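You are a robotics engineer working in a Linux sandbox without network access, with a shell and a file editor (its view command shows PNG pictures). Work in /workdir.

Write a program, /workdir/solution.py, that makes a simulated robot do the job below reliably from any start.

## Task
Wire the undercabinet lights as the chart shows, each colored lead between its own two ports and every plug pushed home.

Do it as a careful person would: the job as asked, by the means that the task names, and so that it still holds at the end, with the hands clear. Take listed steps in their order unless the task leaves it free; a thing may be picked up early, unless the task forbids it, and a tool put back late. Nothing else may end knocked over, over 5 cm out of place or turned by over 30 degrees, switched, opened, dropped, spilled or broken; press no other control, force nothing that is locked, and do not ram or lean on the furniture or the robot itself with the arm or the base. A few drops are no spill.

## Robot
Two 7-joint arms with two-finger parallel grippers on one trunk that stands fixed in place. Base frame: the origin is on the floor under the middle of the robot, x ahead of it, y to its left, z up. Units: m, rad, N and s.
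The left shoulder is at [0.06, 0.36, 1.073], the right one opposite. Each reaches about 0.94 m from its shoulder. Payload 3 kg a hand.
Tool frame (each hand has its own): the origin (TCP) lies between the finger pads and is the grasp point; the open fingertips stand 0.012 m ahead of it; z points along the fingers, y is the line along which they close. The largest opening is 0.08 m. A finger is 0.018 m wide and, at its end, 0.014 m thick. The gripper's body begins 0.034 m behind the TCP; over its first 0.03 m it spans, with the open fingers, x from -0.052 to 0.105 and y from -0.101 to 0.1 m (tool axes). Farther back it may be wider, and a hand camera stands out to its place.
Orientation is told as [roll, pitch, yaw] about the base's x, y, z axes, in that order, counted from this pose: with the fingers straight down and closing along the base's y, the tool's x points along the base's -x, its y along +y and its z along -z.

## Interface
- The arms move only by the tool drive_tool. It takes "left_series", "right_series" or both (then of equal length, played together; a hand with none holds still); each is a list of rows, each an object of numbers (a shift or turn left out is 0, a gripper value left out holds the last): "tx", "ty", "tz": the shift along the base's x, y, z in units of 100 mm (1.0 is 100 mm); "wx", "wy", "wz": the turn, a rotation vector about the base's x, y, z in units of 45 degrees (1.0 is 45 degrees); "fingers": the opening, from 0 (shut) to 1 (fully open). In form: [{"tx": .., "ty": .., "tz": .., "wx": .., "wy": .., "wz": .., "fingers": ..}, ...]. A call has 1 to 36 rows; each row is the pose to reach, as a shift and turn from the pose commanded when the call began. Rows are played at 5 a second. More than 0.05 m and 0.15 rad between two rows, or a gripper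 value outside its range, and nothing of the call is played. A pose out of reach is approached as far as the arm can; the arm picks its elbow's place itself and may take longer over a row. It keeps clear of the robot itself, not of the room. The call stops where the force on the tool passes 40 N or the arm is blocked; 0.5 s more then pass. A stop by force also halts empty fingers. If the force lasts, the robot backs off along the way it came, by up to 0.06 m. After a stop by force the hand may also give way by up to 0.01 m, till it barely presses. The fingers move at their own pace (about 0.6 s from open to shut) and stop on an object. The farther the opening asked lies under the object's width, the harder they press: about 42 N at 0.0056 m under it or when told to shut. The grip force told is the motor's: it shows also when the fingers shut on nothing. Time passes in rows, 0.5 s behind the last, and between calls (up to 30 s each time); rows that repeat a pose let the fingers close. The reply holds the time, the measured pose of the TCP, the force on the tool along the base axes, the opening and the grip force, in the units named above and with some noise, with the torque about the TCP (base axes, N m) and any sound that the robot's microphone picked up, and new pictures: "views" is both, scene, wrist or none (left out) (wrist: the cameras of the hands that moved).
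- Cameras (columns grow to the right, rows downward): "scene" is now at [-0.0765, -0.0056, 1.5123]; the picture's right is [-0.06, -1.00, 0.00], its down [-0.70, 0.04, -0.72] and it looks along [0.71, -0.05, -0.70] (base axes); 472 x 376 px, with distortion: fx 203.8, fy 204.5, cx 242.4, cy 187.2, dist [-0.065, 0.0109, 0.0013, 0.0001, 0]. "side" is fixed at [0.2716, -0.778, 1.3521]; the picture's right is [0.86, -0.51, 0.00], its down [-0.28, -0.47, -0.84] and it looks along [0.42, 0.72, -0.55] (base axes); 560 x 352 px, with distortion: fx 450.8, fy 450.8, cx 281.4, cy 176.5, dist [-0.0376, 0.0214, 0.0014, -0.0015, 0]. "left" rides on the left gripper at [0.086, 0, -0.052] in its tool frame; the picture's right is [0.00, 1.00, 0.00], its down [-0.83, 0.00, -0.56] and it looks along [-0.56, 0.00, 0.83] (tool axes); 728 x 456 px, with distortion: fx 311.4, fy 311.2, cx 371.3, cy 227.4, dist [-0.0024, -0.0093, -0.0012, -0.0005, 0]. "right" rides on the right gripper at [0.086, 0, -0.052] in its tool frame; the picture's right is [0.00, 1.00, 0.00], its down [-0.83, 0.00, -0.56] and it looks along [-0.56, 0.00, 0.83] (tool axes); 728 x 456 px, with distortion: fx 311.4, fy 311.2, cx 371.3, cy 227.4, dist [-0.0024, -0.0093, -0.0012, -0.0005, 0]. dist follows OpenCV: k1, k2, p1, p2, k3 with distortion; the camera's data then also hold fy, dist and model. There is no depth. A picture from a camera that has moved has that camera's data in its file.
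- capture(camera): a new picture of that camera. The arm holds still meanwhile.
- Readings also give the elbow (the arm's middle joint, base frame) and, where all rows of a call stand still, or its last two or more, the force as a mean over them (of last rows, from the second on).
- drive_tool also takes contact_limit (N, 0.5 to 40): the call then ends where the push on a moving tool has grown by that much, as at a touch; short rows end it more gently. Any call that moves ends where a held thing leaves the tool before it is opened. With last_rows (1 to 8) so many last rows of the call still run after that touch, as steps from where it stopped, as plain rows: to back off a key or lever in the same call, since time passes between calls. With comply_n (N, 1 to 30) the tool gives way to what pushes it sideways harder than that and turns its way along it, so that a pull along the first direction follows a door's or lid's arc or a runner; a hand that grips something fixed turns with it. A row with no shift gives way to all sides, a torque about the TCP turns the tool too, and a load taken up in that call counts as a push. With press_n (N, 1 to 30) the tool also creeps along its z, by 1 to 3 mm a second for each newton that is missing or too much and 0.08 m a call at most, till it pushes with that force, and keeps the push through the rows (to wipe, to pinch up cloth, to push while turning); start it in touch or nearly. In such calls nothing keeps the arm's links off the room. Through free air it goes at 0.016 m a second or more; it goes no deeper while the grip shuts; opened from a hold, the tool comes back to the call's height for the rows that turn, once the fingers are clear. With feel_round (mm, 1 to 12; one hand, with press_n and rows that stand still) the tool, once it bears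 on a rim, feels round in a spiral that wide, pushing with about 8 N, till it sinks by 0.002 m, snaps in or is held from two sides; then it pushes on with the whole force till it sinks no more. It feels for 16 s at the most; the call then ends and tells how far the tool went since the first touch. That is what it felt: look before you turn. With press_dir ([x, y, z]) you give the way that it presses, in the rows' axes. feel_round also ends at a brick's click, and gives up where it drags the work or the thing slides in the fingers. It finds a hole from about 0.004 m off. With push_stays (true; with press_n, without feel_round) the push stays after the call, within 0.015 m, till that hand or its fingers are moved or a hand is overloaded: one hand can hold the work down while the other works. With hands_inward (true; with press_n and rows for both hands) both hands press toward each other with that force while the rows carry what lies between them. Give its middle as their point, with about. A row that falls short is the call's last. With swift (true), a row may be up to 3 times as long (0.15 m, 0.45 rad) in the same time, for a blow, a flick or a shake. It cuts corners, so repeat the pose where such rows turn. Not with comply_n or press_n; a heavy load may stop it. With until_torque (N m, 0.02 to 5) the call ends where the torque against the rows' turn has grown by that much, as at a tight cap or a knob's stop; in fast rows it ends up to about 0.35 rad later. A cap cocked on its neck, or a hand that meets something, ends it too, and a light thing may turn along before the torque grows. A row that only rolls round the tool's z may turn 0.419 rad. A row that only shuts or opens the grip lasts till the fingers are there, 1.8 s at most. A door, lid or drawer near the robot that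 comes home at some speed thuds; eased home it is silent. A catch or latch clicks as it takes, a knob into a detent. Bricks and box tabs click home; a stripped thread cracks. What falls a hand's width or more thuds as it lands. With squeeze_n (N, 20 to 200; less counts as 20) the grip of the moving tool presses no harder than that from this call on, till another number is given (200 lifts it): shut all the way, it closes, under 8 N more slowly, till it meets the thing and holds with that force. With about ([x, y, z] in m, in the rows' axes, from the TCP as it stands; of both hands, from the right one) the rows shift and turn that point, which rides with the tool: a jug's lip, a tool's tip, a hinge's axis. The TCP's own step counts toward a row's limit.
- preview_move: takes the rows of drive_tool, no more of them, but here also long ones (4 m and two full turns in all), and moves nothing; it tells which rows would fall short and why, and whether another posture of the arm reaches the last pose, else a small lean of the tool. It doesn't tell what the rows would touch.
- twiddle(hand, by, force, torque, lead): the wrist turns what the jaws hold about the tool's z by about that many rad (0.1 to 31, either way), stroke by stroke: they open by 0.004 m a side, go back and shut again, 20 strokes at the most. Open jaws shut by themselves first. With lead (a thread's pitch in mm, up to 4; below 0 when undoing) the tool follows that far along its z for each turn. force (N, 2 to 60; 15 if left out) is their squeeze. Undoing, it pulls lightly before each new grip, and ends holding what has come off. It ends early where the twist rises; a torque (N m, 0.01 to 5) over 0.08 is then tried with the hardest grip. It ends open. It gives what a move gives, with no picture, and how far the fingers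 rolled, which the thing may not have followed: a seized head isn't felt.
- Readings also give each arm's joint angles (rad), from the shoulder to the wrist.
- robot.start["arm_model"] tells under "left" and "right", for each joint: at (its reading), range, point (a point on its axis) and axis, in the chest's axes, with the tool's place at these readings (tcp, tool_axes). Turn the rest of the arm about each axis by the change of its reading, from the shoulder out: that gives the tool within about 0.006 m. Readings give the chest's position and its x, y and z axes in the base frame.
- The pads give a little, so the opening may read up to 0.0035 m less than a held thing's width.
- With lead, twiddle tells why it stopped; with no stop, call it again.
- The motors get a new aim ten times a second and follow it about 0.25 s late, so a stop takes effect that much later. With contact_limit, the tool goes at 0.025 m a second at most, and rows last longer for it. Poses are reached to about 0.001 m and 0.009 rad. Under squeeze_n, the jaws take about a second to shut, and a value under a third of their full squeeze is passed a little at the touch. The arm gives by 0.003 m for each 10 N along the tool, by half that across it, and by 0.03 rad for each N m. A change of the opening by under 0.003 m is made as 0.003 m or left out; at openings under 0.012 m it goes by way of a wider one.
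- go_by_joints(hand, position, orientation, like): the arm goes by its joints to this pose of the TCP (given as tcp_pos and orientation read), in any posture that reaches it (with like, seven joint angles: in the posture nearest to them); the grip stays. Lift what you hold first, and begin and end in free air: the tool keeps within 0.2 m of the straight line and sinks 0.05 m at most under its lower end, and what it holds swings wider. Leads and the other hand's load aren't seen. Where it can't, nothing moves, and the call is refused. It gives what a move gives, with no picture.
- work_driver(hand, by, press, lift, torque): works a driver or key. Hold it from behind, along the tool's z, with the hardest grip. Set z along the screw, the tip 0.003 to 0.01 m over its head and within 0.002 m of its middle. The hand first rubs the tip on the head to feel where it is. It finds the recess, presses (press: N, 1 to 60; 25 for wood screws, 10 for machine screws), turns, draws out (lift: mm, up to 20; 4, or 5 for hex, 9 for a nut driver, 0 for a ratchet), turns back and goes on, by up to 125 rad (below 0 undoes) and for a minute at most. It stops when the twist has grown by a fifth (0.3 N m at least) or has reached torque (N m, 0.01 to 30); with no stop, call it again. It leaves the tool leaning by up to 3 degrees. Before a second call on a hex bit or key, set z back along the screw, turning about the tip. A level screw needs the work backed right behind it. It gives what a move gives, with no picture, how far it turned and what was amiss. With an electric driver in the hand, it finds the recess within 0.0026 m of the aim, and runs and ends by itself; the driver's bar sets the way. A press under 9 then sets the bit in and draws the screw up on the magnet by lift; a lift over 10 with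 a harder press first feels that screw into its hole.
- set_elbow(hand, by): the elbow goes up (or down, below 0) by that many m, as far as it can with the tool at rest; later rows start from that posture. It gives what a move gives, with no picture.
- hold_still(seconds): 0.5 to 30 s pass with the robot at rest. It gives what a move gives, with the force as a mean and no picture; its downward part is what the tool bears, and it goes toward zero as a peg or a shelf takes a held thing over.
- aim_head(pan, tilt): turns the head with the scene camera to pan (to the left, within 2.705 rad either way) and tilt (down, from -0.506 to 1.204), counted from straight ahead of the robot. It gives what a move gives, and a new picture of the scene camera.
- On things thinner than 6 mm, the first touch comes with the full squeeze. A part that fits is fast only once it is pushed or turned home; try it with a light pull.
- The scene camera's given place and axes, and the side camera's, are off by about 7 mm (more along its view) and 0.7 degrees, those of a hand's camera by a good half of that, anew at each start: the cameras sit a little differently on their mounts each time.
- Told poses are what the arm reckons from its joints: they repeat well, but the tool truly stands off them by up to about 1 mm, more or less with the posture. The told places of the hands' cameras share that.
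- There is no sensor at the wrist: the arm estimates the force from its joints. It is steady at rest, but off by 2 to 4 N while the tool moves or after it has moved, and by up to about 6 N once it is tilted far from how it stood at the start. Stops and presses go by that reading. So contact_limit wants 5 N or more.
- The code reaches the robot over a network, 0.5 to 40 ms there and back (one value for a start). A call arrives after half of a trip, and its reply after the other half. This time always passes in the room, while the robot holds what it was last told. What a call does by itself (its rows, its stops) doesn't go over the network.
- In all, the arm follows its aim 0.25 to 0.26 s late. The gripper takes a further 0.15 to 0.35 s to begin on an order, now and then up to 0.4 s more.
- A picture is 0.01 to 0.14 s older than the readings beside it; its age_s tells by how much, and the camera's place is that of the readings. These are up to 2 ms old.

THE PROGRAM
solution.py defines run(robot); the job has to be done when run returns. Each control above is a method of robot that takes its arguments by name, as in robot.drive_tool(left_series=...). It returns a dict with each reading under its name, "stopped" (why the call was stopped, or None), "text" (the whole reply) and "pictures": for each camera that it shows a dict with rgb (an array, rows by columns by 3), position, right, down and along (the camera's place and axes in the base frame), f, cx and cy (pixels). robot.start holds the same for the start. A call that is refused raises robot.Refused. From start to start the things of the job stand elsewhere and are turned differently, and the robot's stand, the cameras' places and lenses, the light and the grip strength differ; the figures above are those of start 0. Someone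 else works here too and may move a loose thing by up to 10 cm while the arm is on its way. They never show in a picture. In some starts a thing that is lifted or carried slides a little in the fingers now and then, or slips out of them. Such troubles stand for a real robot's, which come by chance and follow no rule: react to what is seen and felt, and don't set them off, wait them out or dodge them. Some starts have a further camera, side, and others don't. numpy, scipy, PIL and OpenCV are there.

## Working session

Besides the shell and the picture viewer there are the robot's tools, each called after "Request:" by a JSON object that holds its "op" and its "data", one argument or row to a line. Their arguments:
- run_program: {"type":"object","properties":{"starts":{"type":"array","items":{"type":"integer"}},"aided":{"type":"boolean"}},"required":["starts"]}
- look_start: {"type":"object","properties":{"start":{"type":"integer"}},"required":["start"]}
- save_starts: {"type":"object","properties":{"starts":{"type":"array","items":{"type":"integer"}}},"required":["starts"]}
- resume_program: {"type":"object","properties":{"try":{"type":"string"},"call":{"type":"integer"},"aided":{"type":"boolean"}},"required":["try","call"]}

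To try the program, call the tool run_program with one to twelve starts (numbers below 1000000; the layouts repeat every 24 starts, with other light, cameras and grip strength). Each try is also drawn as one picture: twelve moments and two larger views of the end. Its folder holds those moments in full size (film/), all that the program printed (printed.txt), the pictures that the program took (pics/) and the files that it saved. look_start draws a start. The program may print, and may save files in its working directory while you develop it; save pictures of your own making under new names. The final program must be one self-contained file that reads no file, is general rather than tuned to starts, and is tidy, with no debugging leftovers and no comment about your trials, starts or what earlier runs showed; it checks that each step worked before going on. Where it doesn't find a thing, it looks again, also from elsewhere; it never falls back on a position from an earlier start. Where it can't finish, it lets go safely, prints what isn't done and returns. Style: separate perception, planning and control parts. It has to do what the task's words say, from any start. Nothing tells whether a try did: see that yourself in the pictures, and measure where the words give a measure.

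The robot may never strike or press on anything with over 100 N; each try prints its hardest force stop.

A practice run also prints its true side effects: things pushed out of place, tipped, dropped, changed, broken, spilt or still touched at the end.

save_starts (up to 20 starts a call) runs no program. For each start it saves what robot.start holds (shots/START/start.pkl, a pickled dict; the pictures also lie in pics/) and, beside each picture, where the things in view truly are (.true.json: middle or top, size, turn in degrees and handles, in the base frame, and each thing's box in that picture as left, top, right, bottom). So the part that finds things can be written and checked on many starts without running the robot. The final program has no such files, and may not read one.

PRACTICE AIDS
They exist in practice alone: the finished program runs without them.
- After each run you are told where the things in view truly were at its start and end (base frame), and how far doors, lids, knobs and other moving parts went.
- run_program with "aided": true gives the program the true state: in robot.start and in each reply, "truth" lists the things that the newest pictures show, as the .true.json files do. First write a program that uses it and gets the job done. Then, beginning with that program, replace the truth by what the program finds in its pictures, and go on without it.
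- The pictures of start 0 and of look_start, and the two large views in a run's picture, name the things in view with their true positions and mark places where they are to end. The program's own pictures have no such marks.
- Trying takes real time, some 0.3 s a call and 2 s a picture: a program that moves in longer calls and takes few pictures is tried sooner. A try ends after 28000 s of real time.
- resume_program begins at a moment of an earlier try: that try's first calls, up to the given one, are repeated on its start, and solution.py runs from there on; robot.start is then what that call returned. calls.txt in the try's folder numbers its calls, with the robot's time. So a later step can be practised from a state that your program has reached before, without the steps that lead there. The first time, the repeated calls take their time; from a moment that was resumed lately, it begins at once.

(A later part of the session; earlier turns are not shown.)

View /workdir/v/side_0.png

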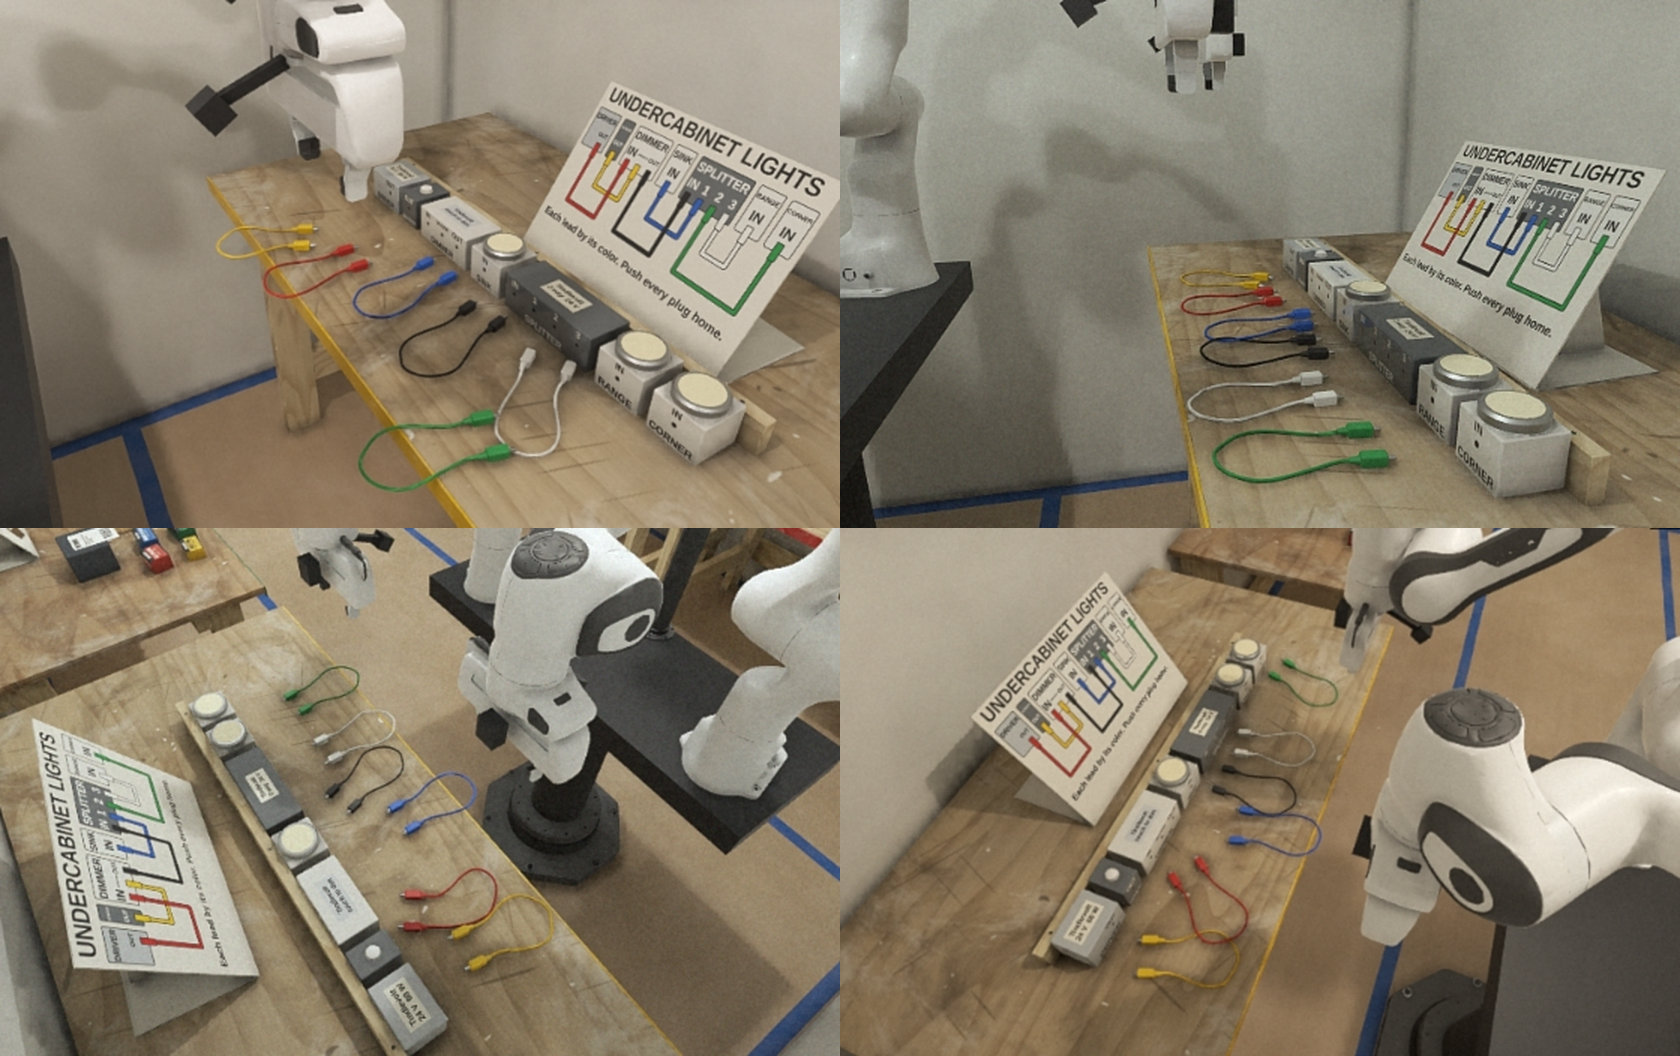

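```bash
cd /workdir; python3 -c "
from PIL import Image
for g in range(2):
  M=Image.new('RGB',(560*3,352*4))
  for k in range(12):
    s=g*12+k
    M.paste(Image.open(f'shots/{s}/pics/000_side.png').resize((560,352)),((k%3)*560,(k//3)*352))
  M.save(f'v/sideall_{g}.png')"; python3 - <<'E'
import pickle,json,glob
for s in range(24):
    d=pickle.load(open(f'/workdir/shots/{s}/start.pkl','rb'))
    p=d['pictures']
    print(s,d['left_tcp_pos'],d['right_tcp_pos'],d['left_orientation'],d['chest position'],p['left']['f'],p['right']['f'],p['left']['cx'],p['left']['cy'],p['left']['dist'][:2],p['scene']['f'])
E
```

```text
0 [0.6342, 0.182, 1.1038] [0.4792, -0.271, 1.1064] [0.0, 0.0, 0.002] [0.0, -0.0002, 1.0731] 311.4 311.4 371.3 227.4 [-0.0024 -0.0093] 203.8
1 [0.6542, 0.2122, 1.1039] [0.551, -0.2726, 1.106] [0.0, 0.0, 0.0] [-0.0001, 0.0, 1.0729] 311.4 311.4 371.3 227.4 [-0.0024 -0.0093] 258.4
2 [0.5703, 0.2553, 1.0466] [0.5943, -0.1591, 1.0491] [0.0, 0.0, -0.002] [-0.0001, 0.0002, 1.073] 311.4 311.4 371.3 227.4 [-0.0024 -0.0093] 206.6
3 [0.4056, 0.0599, 1.0654] [0.5544, -0.3745, 1.0047] [-0.002, 0.0, 0.002] [-0.0, -0.0001, 1.073] 311.4 311.4 371.3 227.4 [-0.0024 -0.0093] 245.8
4 [0.4795, 0.2108, 1.0155] [0.4881, -0.2164, 1.0581] [0.0, 0.0, -0.002] [0.0001, -0.0, 1.073] 311.4 311.4 371.3 227.4 [-0.0024 -0.0093] 234.2
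5 [0.5331, 0.3385, 1.093] [0.63, -0.1795, 1.0317] [-0.002, 0.002, 0.0] [0.0001, -0.0001, 1.0729] 311.4 311.4 371.3 227.4 [-0.0024 -0.0093] 227.7
6 [0.5897, 0.1119, 1.0746] [0.4812, -0.2698, 1.0801] [0.0, 0.0, -0.002] [-0.0, -0.0002, 1.073] 311.4 311.4 371.3 227.4 [-0.0024 -0.0093] 224.5
7 [0.5547, 0.154, 1.0385] [0.4974, -0.4012, 1.0624] [0.002, 0.0, 0.002] [-0.0001, -0.0001, 1.073] 311.4 311.4 371.3 227.4 [-0.0024 -0.0093] 250.9
8 [0.653, 0.2288, 1.0186] [0.539, -0.2851, 1.1042] [0.0, 0.0, 0.002] [-0.0001, 0.0, 1.0731] 311.4 311.4 371.3 227.4 [-0.0024 -0.0093] 219.0
9 [0.6533, 0.2322, 1.0235] [0.5235, -0.2788, 1.0077] [0.0, 0.0, 0.0] [-0.0, -0.0001, 1.0729] 311.4 311.4 371.3 227.4 [-0.0024 -0.0093] 208.3
10 [0.4972, 0.2927, 1.0252] [0.5913, -0.197, 1.0125] [0.0, -0.002, 0.0] [0.0, -0.0002, 1.073] 311.4 311.4 371.3 227.4 [-0.0024 -0.0093] 209.4
11 [0.6426, 0.2128, 1.093] [0.4275, -0.3227, 1.0941] [0.0, 0.0, 0.0] [0.0, -0.0, 1.0728] 311.4 311.4 371.3 227.4 [-0.0024 -0.0093] 211.9
12 [0.4067, 0.0548, 1.0665] [0.5808, -0.348, 1.005] [-0.002, 0.0, 0.0] [0.0001, -0.0002, 1.0732] 311.4 311.4 371.3 227.4 [-0.0024 -0.0093] 265.5
13 [0.5678, 0.157, 1.0364] [0.5076, -0.326, 1.0011] [0.0, 0.0, 0.002] [0.0001, 0.0001, 1.073] 311.4 311.4 371.3 227.4 [-0.0024 -0.0093] 232.1
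14 [0.5614, 0.3724, 1.0706] [0.5042, -0.1713, 1.015] [0.0, -0.002, 0.0] [-0.0, -0.0001, 1.073] 311.4 311.4 371.3 227.4 [-0.0024 -0.0093] 206.0
15 [0.5243, 0.2485, 1.1054] [0.6102, -0.2156, 1.103] [0.0, 0.0, -0.002] [-0.0001, 0.0, 1.0729] 311.4 311.4 371.3 227.4 [-0.0024 -0.0093] 206.7
16 [0.6251, 0.1984, 1.1053] [0.4697, -0.3399, 1.1047] [0.0, 0.0, 0.0] [0.0002, -0.0, 1.0731] 311.4 311.4 371.3 227.4 [-0.0024 -0.0093] 230.6
17 [0.4799, 0.0713, 1.0208] [0.4594, -0.3035, 1.0356] [0.0, 0.0, 0.0] [0.0001, 0.0, 1.0729] 311.4 311.4 371.3 227.4 [-0.0024 -0.0093] 233.7
18 [0.5197, 0.2829, 1.0222] [0.6683, -0.1945, 1.0999] [0.0, 0.0, 0.0] [-0.0002, -0.0001, 1.0731] 311.4 311.4 371.3 227.4 [-0.0024 -0.0093] 268.8
19 [0.5362, 0.1747, 1.0052] [0.58, -0.2527, 1.1023] [0.0, 0.0, -0.002] [-0.0001, -0.0, 1.0731] 311.4 311.4 371.3 227.4 [-0.0024 -0.0093] 234.2
20 [0.6138, 0.2177, 1.0538] [0.5165, -0.2511, 1.1028] [0.0, 0.0, 0.0] [-0.0001, -0.0001, 1.0729] 311.4 311.4 371.3 227.4 [-0.0024 -0.0093] 263.7
21 [0.5649, 0.231, 1.0636] [0.5965, -0.2672, 1.0471] [0.0, 0.0, 0.0] [0.0001, 0.0, 1.0731] 311.4 311.4 371.3 227.4 [-0.0024 -0.0093] 243.8
22 [0.5423, 0.1917, 1.0174] [0.4717, -0.2577, 1.0473] [-0.002, 0.0, 0.002] [-0.0, 0.0001, 1.0729] 311.4 311.4 371.3 227.4 [-0.0024 -0.0093] 201.5
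23 [0.6198, 0.1996, 1.0372] [0.5934, -0.2626, 1.0228] [0.0, 0.0, 0.0] [-0.0, -0.0002, 1.073] 311.4 311.4 371.3 227.4 [-0.0024 -0.0093] 236.6
```

View /workdir/v/sideall_0.png

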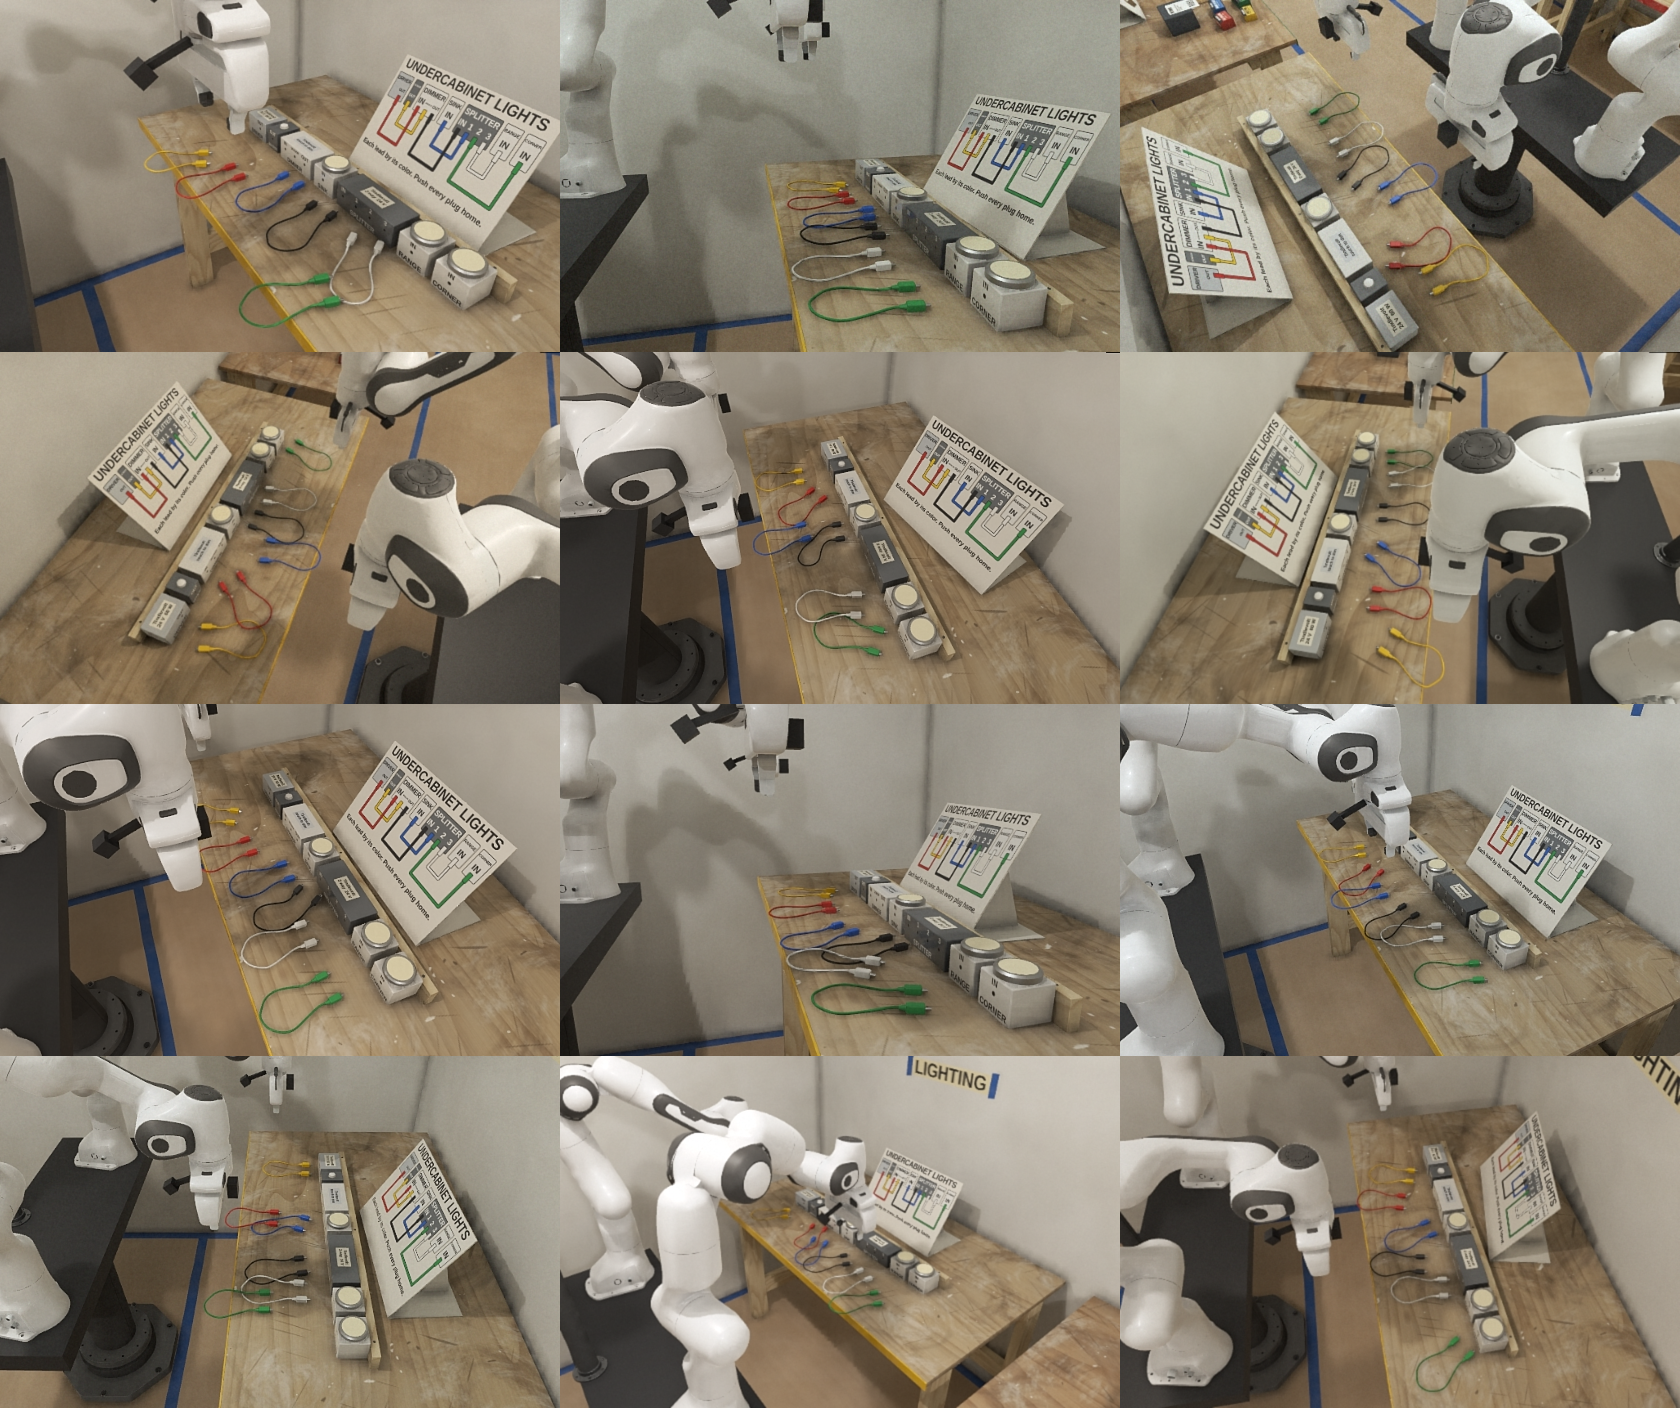

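View /workdir/v/sideall_1.png

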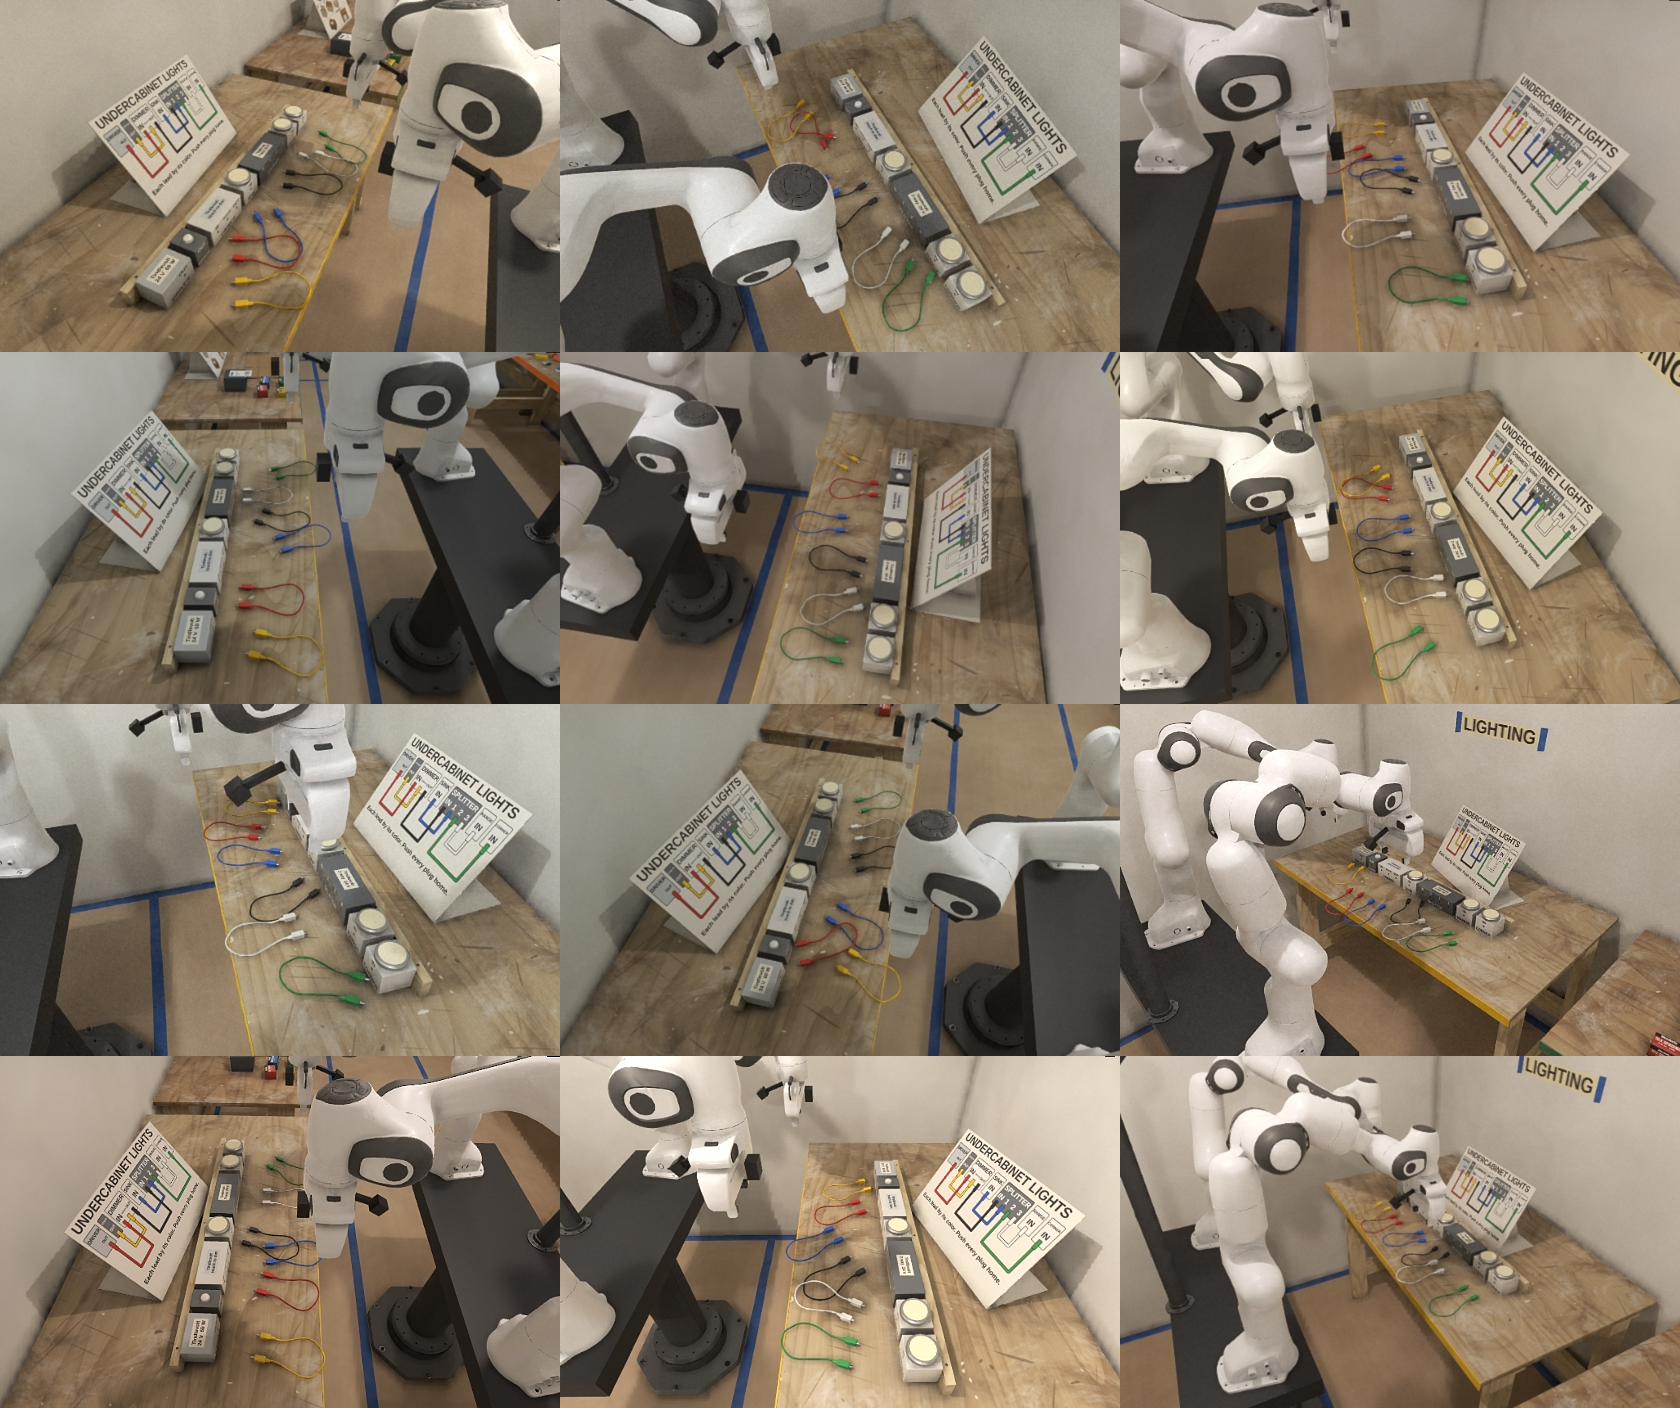

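```bash
mkdir -p /workdir/dev; cd /workdir; cat > dev/explore_base.py <<'E'
import numpy as np, pickle, json
from scipy.spatial.transform import Rotation as Rot
R0=np.diag([-1.,1,-1])
def rpy2R(o): return Rot.from_euler('xyz',o).as_matrix()@R0
def R2rpy(R): return Rot.from_matrix(R@R0.T).as_euler('xyz')
def tool(tilt=0,yaw=0,flip=False,roll=0):
    R=Rot.from_euler('z',yaw,degrees=True).as_matrix()@Rot.from_euler('x',roll,degrees=True).as_matrix()@Rot.from_euler('y',-tilt,degrees=True).as_matrix()@R0
    if flip: R=R@np.diag([-1.,-1,1])
    return R
class Arm:
    def __init__(s,robot,name):
        s.r=robot;s.n=name;s.sync(robot.start)
    def sync(s,rep):
        s.p=np.array(rep[s.n+'_tcp_pos']);s.R=rpy2R(rep[s.n+'_orientation']);s.rep=rep
    def move(s,p=None,R=None,f=None,step=0.04,astep=0.13,hold=0,quiet=False,**kw):
        p=s.p if p is None else np.array(p,float);R=s.R if R is None else R
        d=p-s.p;w=Rot.from_matrix(R@s.R.T).as_rotvec()
        n=max(1,int(np.ceil(max(np.linalg.norm(d)/step,np.linalg.norm(w)/astep))))
        rows=[]
        for i in list(range(1,n+1))+[n]*hold:
            a=d*i/n/0.1;b=w*i/n/(np.pi/4)
            row=dict(tx=a[0],ty=a[1],tz=a[2],wx=b[0],wy=b[1],wz=b[2])
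            row={k:float(v) for k,v in row.items()}
            if f is not None: row['fingers']=float(f)/0.08
            rows.append(row)
        rep=s.r.drive_tool(**{s.n+'_series':rows},**kw)
        s.p=p;s.R=R;s.rep=rep
        if not quiet: s.show(rep)
        if rep['stopped']: s.sync(rep)
        return rep
    def show(s,rep):
        n=s.n
        print(n,'t',rep['time_s'],'err',np.round((np.array(rep[n+'_tcp_pos'])-s.p)*1000,1),'aerr',np.round(np.degrees(Rot.from_matrix(rpy2R(rep[n+'_orientation'])@s.R.T).as_rotvec()),1),'p',rep[n+'_tcp_pos'],'F',rep[n+'_wrist_force'],'w',rep[n+'_gripper_width'],rep[n+'_finger_force'],'q',rep[n+'_joint angles'],'stop',rep['stopped'])
LOG=[]
def snap(robot,cam,tag=''):
    rep=robot.capture(camera=cam);LOG.append((tag,cam,rep));return rep
def dump(): pickle.dump(LOG,open('log.pkl','wb'))
E
cat dev/explore_base.py - > solution.py <<'E'
def run(robot):
    L=Arm(robot,'left');R=Arm(robot,'right')
    L.move([0.55,0.45,1.05])
    print(L.rep['text'])
    for p,t in [([0.70,-0.15,0.98],30),([0.72,-0.30,0.90],10),([0.72,-0.30,0.85],25),([0.72,-0.18,0.85],25),([0.72,-0.06,0.85],25),([0.72,0.06,0.85],25),([0.72,0.18,0.85],25),([0.72,-0.03,0.80],10),([0.76,-0.16,0.80],10)]:
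        R.move(p,tool(t));rep=snap(robot,'right')
    print(rep['text']);print(rep.keys())
    print(json.dumps(rep.get('truth'))[:6000])
    snap(robot,'side');snap(robot,'scene')
    dump()
E
```

```text
(no output)
```

Request:
{"op": "run_program", "data": {
  "starts": [0],
  "aided": true
}}

```text
start 0: the program ran to its end; ended at 18 s after 21 calls; force stops 0; side effects: none; picture: runs/003_start0/film.png
truly, at the start (base frame, m): yellow lead middle [0.532, 0.25, 0.74]; yellow plug middle [0.628, 0.228, 0.747], turned -119.0 degrees; yellow plug middle [0.601, 0.179, 0.747], turned -119.0 degrees; red lead middle [0.562, 0.1, 0.742]; red plug middle [0.658, 0.127, 0.747], turned -91.0 degrees; red plug middle [0.657, 0.071, 0.747], turned -91.0 degrees; blue lead middle [0.663, -0.023, 0.743]; blue plug middle [0.752, 0.021, 0.747], turned -80.0 degrees; blue plug middle [0.762, -0.034, 0.747], turned -80.0 degrees; black lead middle [0.659, -0.168, 0.743]; black plug middle [0.743, -0.115, 0.747], turned -74.0 degrees; black plug middle [0.758, -0.169, 0.747], turned -74.0 degrees; white lead middle [0.688, -0.334, 0.743]; white plug middle [0.75, -0.252, 0.747], turned -58.0 degrees; white plug middle [0.779, -0.299, 0.747], turned -58.0 degrees; green lead middle [0.534, -0.309, 0.741]
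truly, at the end (base frame, m): yellow lead middle [0.532, 0.25, 0.74]; yellow plug middle [0.628, 0.228, 0.747], turned -119.0 degrees; yellow plug middle [0.601, 0.179, 0.747], turned -119.0 degrees; red lead middle [0.562, 0.1, 0.742]; red plug middle [0.658, 0.127, 0.747], turned -91.0 degrees; red plug middle [0.657, 0.071, 0.747], turned -91.0 degrees; blue lead middle [0.663, -0.023, 0.743]; blue plug middle [0.752, 0.021, 0.747], turned -80.0 degrees; blue plug middle [0.762, -0.034, 0.747], turned -80.0 degrees; black lead middle [0.659, -0.168, 0.743]; black plug middle [0.743, -0.115, 0.747], turned -74.0 degrees; black plug middle [0.758, -0.169, 0.747], turned -74.0 degrees; white lead middle [0.688, -0.334, 0.743]; white plug middle [0.75, -0.252, 0.747], turned -58.0 degrees; white plug middle [0.779, -0.299, 0.747], turned -58.0 degrees; green lead middle [0.534, -0.309, 0.741]
yellow lead", "centre": [0.532, 0.25, 0.74], "corners": [[0.582, 0.189, 0.747], [0.609, 0.238, 0.747], [0.516, 0.302, 0.74], [0.481, 0.241, 0.735]], "top_z": 0.747}, {"name": "yellow plug", "centre": [0.628, 0.228, 0.747], "size": [0.014, 0.014, 0.048], "yaw": -119.0, "tilt": 90, "foot_top_z": [0.74, 0.754]}, {"name": "yellow plug", "centre": [0.601, 0.179, 0.747], "size": [0.014, 0.014, 0.048], "yaw": -119.0, "tilt": 90, "foot_top_z": [0.74, 0.754]}, {"name": "red lead", "centre": [0.562, 0.1, 0.742], "corners": [[0.518, 0.065, 0.741], [0.635, 0.071, 0.747], [0.636, 0.127, 0.747], [0.524, 0.139, 0.742]], "top_z": 0.747}, {"name": "red plug", "centre": [0.658, 0.127, 0.747], "size": [0.014, 0.014, 0.048], "yaw": -91.0, "tilt": 90, "foot_top_z": [0.74, 0.754]}, {"name": "red plug", "centre": [0.657, 0.071, 0.747], "size": [0.014, 0.014, 0.048], "yaw": -91.0, "tilt": 90, "foot_top_z":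 [0.74, 0.754]}, {"name": "blue lead", "centre": [0.663, -0.023, 0.743], "corners": [[0.624, -0.062, 0.742], [0.74, -0.038, 0.747], [0.73, 0.017, 0.747], [0.611, -0.005, 0.742]], "top_z": 0.747}, {"name": "blue plug", "centre": [0.752, 0.021, 0.747], "size": [0.014, 0.014, 0.048], "yaw": -80.0, "tilt": 90, "foot_top_z": [0.74, 0.754]}, {"name": "blue plug", "centre": [0.762, -0.034, 0.747], "size": [0.014, 0.014, 0.048], "yaw": -80.0, "tilt": 90, "foot_top_z": [0.74, 0.754]}, {"name": "black lead", "centre": [0.659, -0.168, 0.743], "corners": [[0.619, -0.208, 0.742], [0.737, -0.175, 0.747], [0.722, -0.121, 0.747], [0.611, -0.147, 0.742]], "top_z": 0.747}, {"name": "black plug", "centre": [0.743, -0.115, 0.747], "size": [0.014, 0.014, 0.048], "yaw": -74.0, "tilt": 90, "foot_top_z": [0.74, 0.754]}, {"name": "black plug", "centre": [0.758, -0.169, 0.747], "size": [0.014, 0.014, 0.048], "yaw": -74.0, "tilt": 90, "foot_top_z": [0.74, 0.754]}, {"name": "white lead", "centre": [0.688, -0.334, 0.743], "corners": [[0.665, -0.389, 0.742], [0.761, -0.311, 0.747], [0.731, -0.263, 0.747], [0.636, -0.339, 0.742]], "top_z": 0.747}, {"name": "white plug", "centre": [0.75, -0.252, 0.747], "size": [0.014, 0.014, 0.048], "yaw": -58.0, "tilt": 90, "foot_top_z": [0.74, 0.754]}, {"name": "white plug", "centre": [0.779, -0.299, 0.747], "size": [0.014, 0.014, 0.048], "yaw": -58.0, "tilt": 90, "foot_top_z": [0.74, 0.754]}, {"name": "green lead", "centre": [0.534, -0.309, 0.741], "corners": [[0.596, -0.357, 0.747], [0.612, -0.303, 0.747], [0.505, -0.266, 0.739], [0.482, -0.326, 0.737]], "top_z": 0.747}]
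```

```bash
cd /workdir; ls -R runs/003_start0 | head -70; cut -c1-330 runs/003_start0/printed.txt; cat runs/003_start0/calls.txt | cut -c1-200 | head -5
```

```text
runs/003_start0:
calls.txt
film
film.png
log.pkl
pics
printed.txt
solution.py

runs/003_start0/film:
00_0s.png
01_0s.png
02_5s.png
03_5s.png
04_10s.png
05_10s.png
06_16s.png
07_16s.png
08_18s.png
09_18s.png
10_18s.png
11_18s.png

runs/003_start0/pics:
000_left.json
000_left.png
000_right.json
000_right.png
000_scene.json
000_scene.png
000_side.json
000_side.png
004_right.json
004_right.png
006_right.json
006_right.png
008_right.json
008_right.png
010_right.json
010_right.png
013_right.json
013_right.png
015_right.json
015_right.png
017_right.json
017_right.png
020_right.json
020_right.png
022_right.json
022_right.png
023_side.json
023_side.png
024_scene.json
024_scene.png
left t 2.2 err [-1.   0.4  0.3] aerr [-0.1 -0.1 -0. ] p [0.549, 0.4504, 1.0503] F [1.1, 2.5, 0.7] w 0.0799 0.0 q [-0.035, -0.127, -0.145, 2.271, -0.019, 0.995, -0.168] stop None
time_s: 2.2
left_tcp_pos: [0.549, 0.4504, 1.0503]
left_orientation: [-0.002, -0.002, 0.002]
left_wrist_force: [1.1, 2.5, 0.7]
left_wrist_torque: [-0.23, -0.1, -0.01]
left_gripper_width: 0.0799
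left_finger_force: 0.0
left_joint angles: [-0.035, -0.127, -0.145, 2.271, -0.019, 0.995, -0.168]
left_elbow: [0.1, 0.3731, 1.397]
right_tcp_pos: [0.4791, -0.271, 1.1064]
right_orientation: [0.0, 0.0, 0.0]
right_wrist_force: [0.5, -1.5, 0.9]
right_wrist_torque: [0.13, 0.01, 0.01]
right_gripper_width: 0.0799
right_finger_force: 0.0
right_joint angles: [0.096, -0.391, 0.103, 2.384, 0.044, 1.145, 0.173]
right_elbow: [0.015, -0.3558, 1.3961]
left joints allow a turn about the tool's z of: [3.491, -2.269]
chest position: [-0.0001, -0.0004, 1.0731]
chest axes: [[1.0, 0.0, 0.0001], [0.0, 1.0, 0.0002], [-0.0001, -0.0002, 1.0]]
head pan, tilt: [-0.063, 0.773]
right t 5.1 err [ 0.5 -0.6  0. ] aerr [ 0.2 -0.  -0.1] p [0.7005, -0.1506, 0.98] F [-1.5, -3.3, -0.2] w 0.0799 0.1 q [0.204, 0.325, 0.096, 2.047, -0.585, 0.314, 0.808] stop None
right t 6.7 err [-0.2 -0.3 -0.5] aerr [0. 0. 0.] p [0.7198, -0.3003, 0.8995] F [-0.8, -2.2, 1.7] w 0.0799 0.2 q [-0.138, 0.496, 0.241, 1.913, -0.227, 0.583, 0.244] stop None
right t 8.0 err [ 0.3 -0.5 -0.3] aerr [ 0.2 -0.  -0.2] p [0.7203, -0.3005, 0.8497] F [-1.6, -3.6, 1.6] w 0.0799 0.0 q [0.009, 0.565, 0.04, 2.058, -0.405, 0.091, 0.436] stop None
right t 9.2 err [ 0.6 -0.7  0.6] aerr [ 0.1  0.1 -0.4] p [0.7206, -0.1807, 0.8506] F [-1.6, -5.6, 1.4] w 0.0799 0.0 q [0.312, 0.606, -0.079, 1.963, -0.407, 0.166, 0.651] stop None
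right t 10.4 err [ 0.5 -1.4  0.2] aerr [ 0.1  0.1 -0.4] p [0.7205, -0.0614, 0.8502] F [-0.8, -3.5, 0.3] w 0.0799 0.0 q [0.499, 0.7, -0.091, 1.772, -0.431, 0.302, 0.836] stop None
right t 11.8 err [-0.5 -0.7 -0.2] aerr [ 0.1  0.1 -0.2] p [0.7195, 0.0593, 0.8498] F [-3.4, -3.1, 1.6] w 0.0799 0.1 q [0.646, 0.859, -0.08, 1.466, -0.393, 0.487, 0.927] stop None
right t 13.1 err [-0.3 -1.4 -0.6] aerr [ 0.1  0.1 -0.2] p [0.7197, 0.1786, 0.8494] F [-3.0, -2.9, 3.1] w 0.0799 0.1 q [0.752, 1.185, -0.054, 0.857, -0.333, 0.801, 0.942] stop None
right t 15.7 err [-0.3  0.4 -0.8] aerr [ 0.1 -0.1  0. ] p [0.7197, -0.0296, 0.7992] F [0.3, -3.9, 2.6] w 0.0799 0.1 q [0.415, 0.876, 0.068, 1.506, -0.225, 0.611, 0.63] stop None
right t 17.8 err [-0.1  0.8  0.3] aerr [ 0.1 -0.1  0. ] p [0.7599, -0.1592, 0.8003] F [-1.0, -2.3, 1.6] w 0.0799 0.0 q [0.213, 0.843, 0.08, 1.574, -0.195, 0.562, 0.419] stop None
taken
dict_keys(['stopped', 'text', 'taken', 'truth', 'pictures'])
[{"name": "yellow lead", "centre": [0.532, 0.25, 0.74], "corners": [[0.582, 0.189, 0.747], [0.609, 0.238, 0.747], [0.516, 0.302, 0.74], [0.481, 0.241, 0.735]], "top_z": 0.747}, {"name": "yellow plug", "centre": [0.628, 0.228, 0.747], "size": [0.014, 0.014, 0.048], "yaw": -119.0, "tilt": 90, "foot_top_z": [0.74, 0.754]}, {"name":
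1 2.2 s drive_tool
2 5.1 s drive_tool
3 5.1 s capture
4 6.7 s drive_tool
5 6.7 s capture
```

```bash
cd /workdir; cat > dev/mont.py <<'E'
import sys
from PIL import Image
# usage: mont.py out cols scale files...
out,cols,sc=sys.argv[1],int(sys.argv[2]),float(sys.argv[3])
ims=[Image.open(f).convert('RGB') for f in sys.argv[4:]]
ims=[i.resize((int(i.size[0]*sc),int(i.size[1]*sc)),Image.LANCZOS) for i in ims]
W=max(i.size[0] for i in ims);H=max(i.size[1] for i in ims)
M=Image.new('RGB',(W*cols,H*((len(ims)+cols-1)//cols)))
for k,i in enumerate(ims): M.paste(i,((k%cols)*W,(k//cols)*H))
M.save(out)
E
P=runs/003_start0/pics; python3 dev/mont.py v/a.png 2 1 $P/004_right.png $P/008_right.png $P/010_right.png $P/015_right.png $P/020_right.png $P/022_right.png
```

```text
(no output)
```

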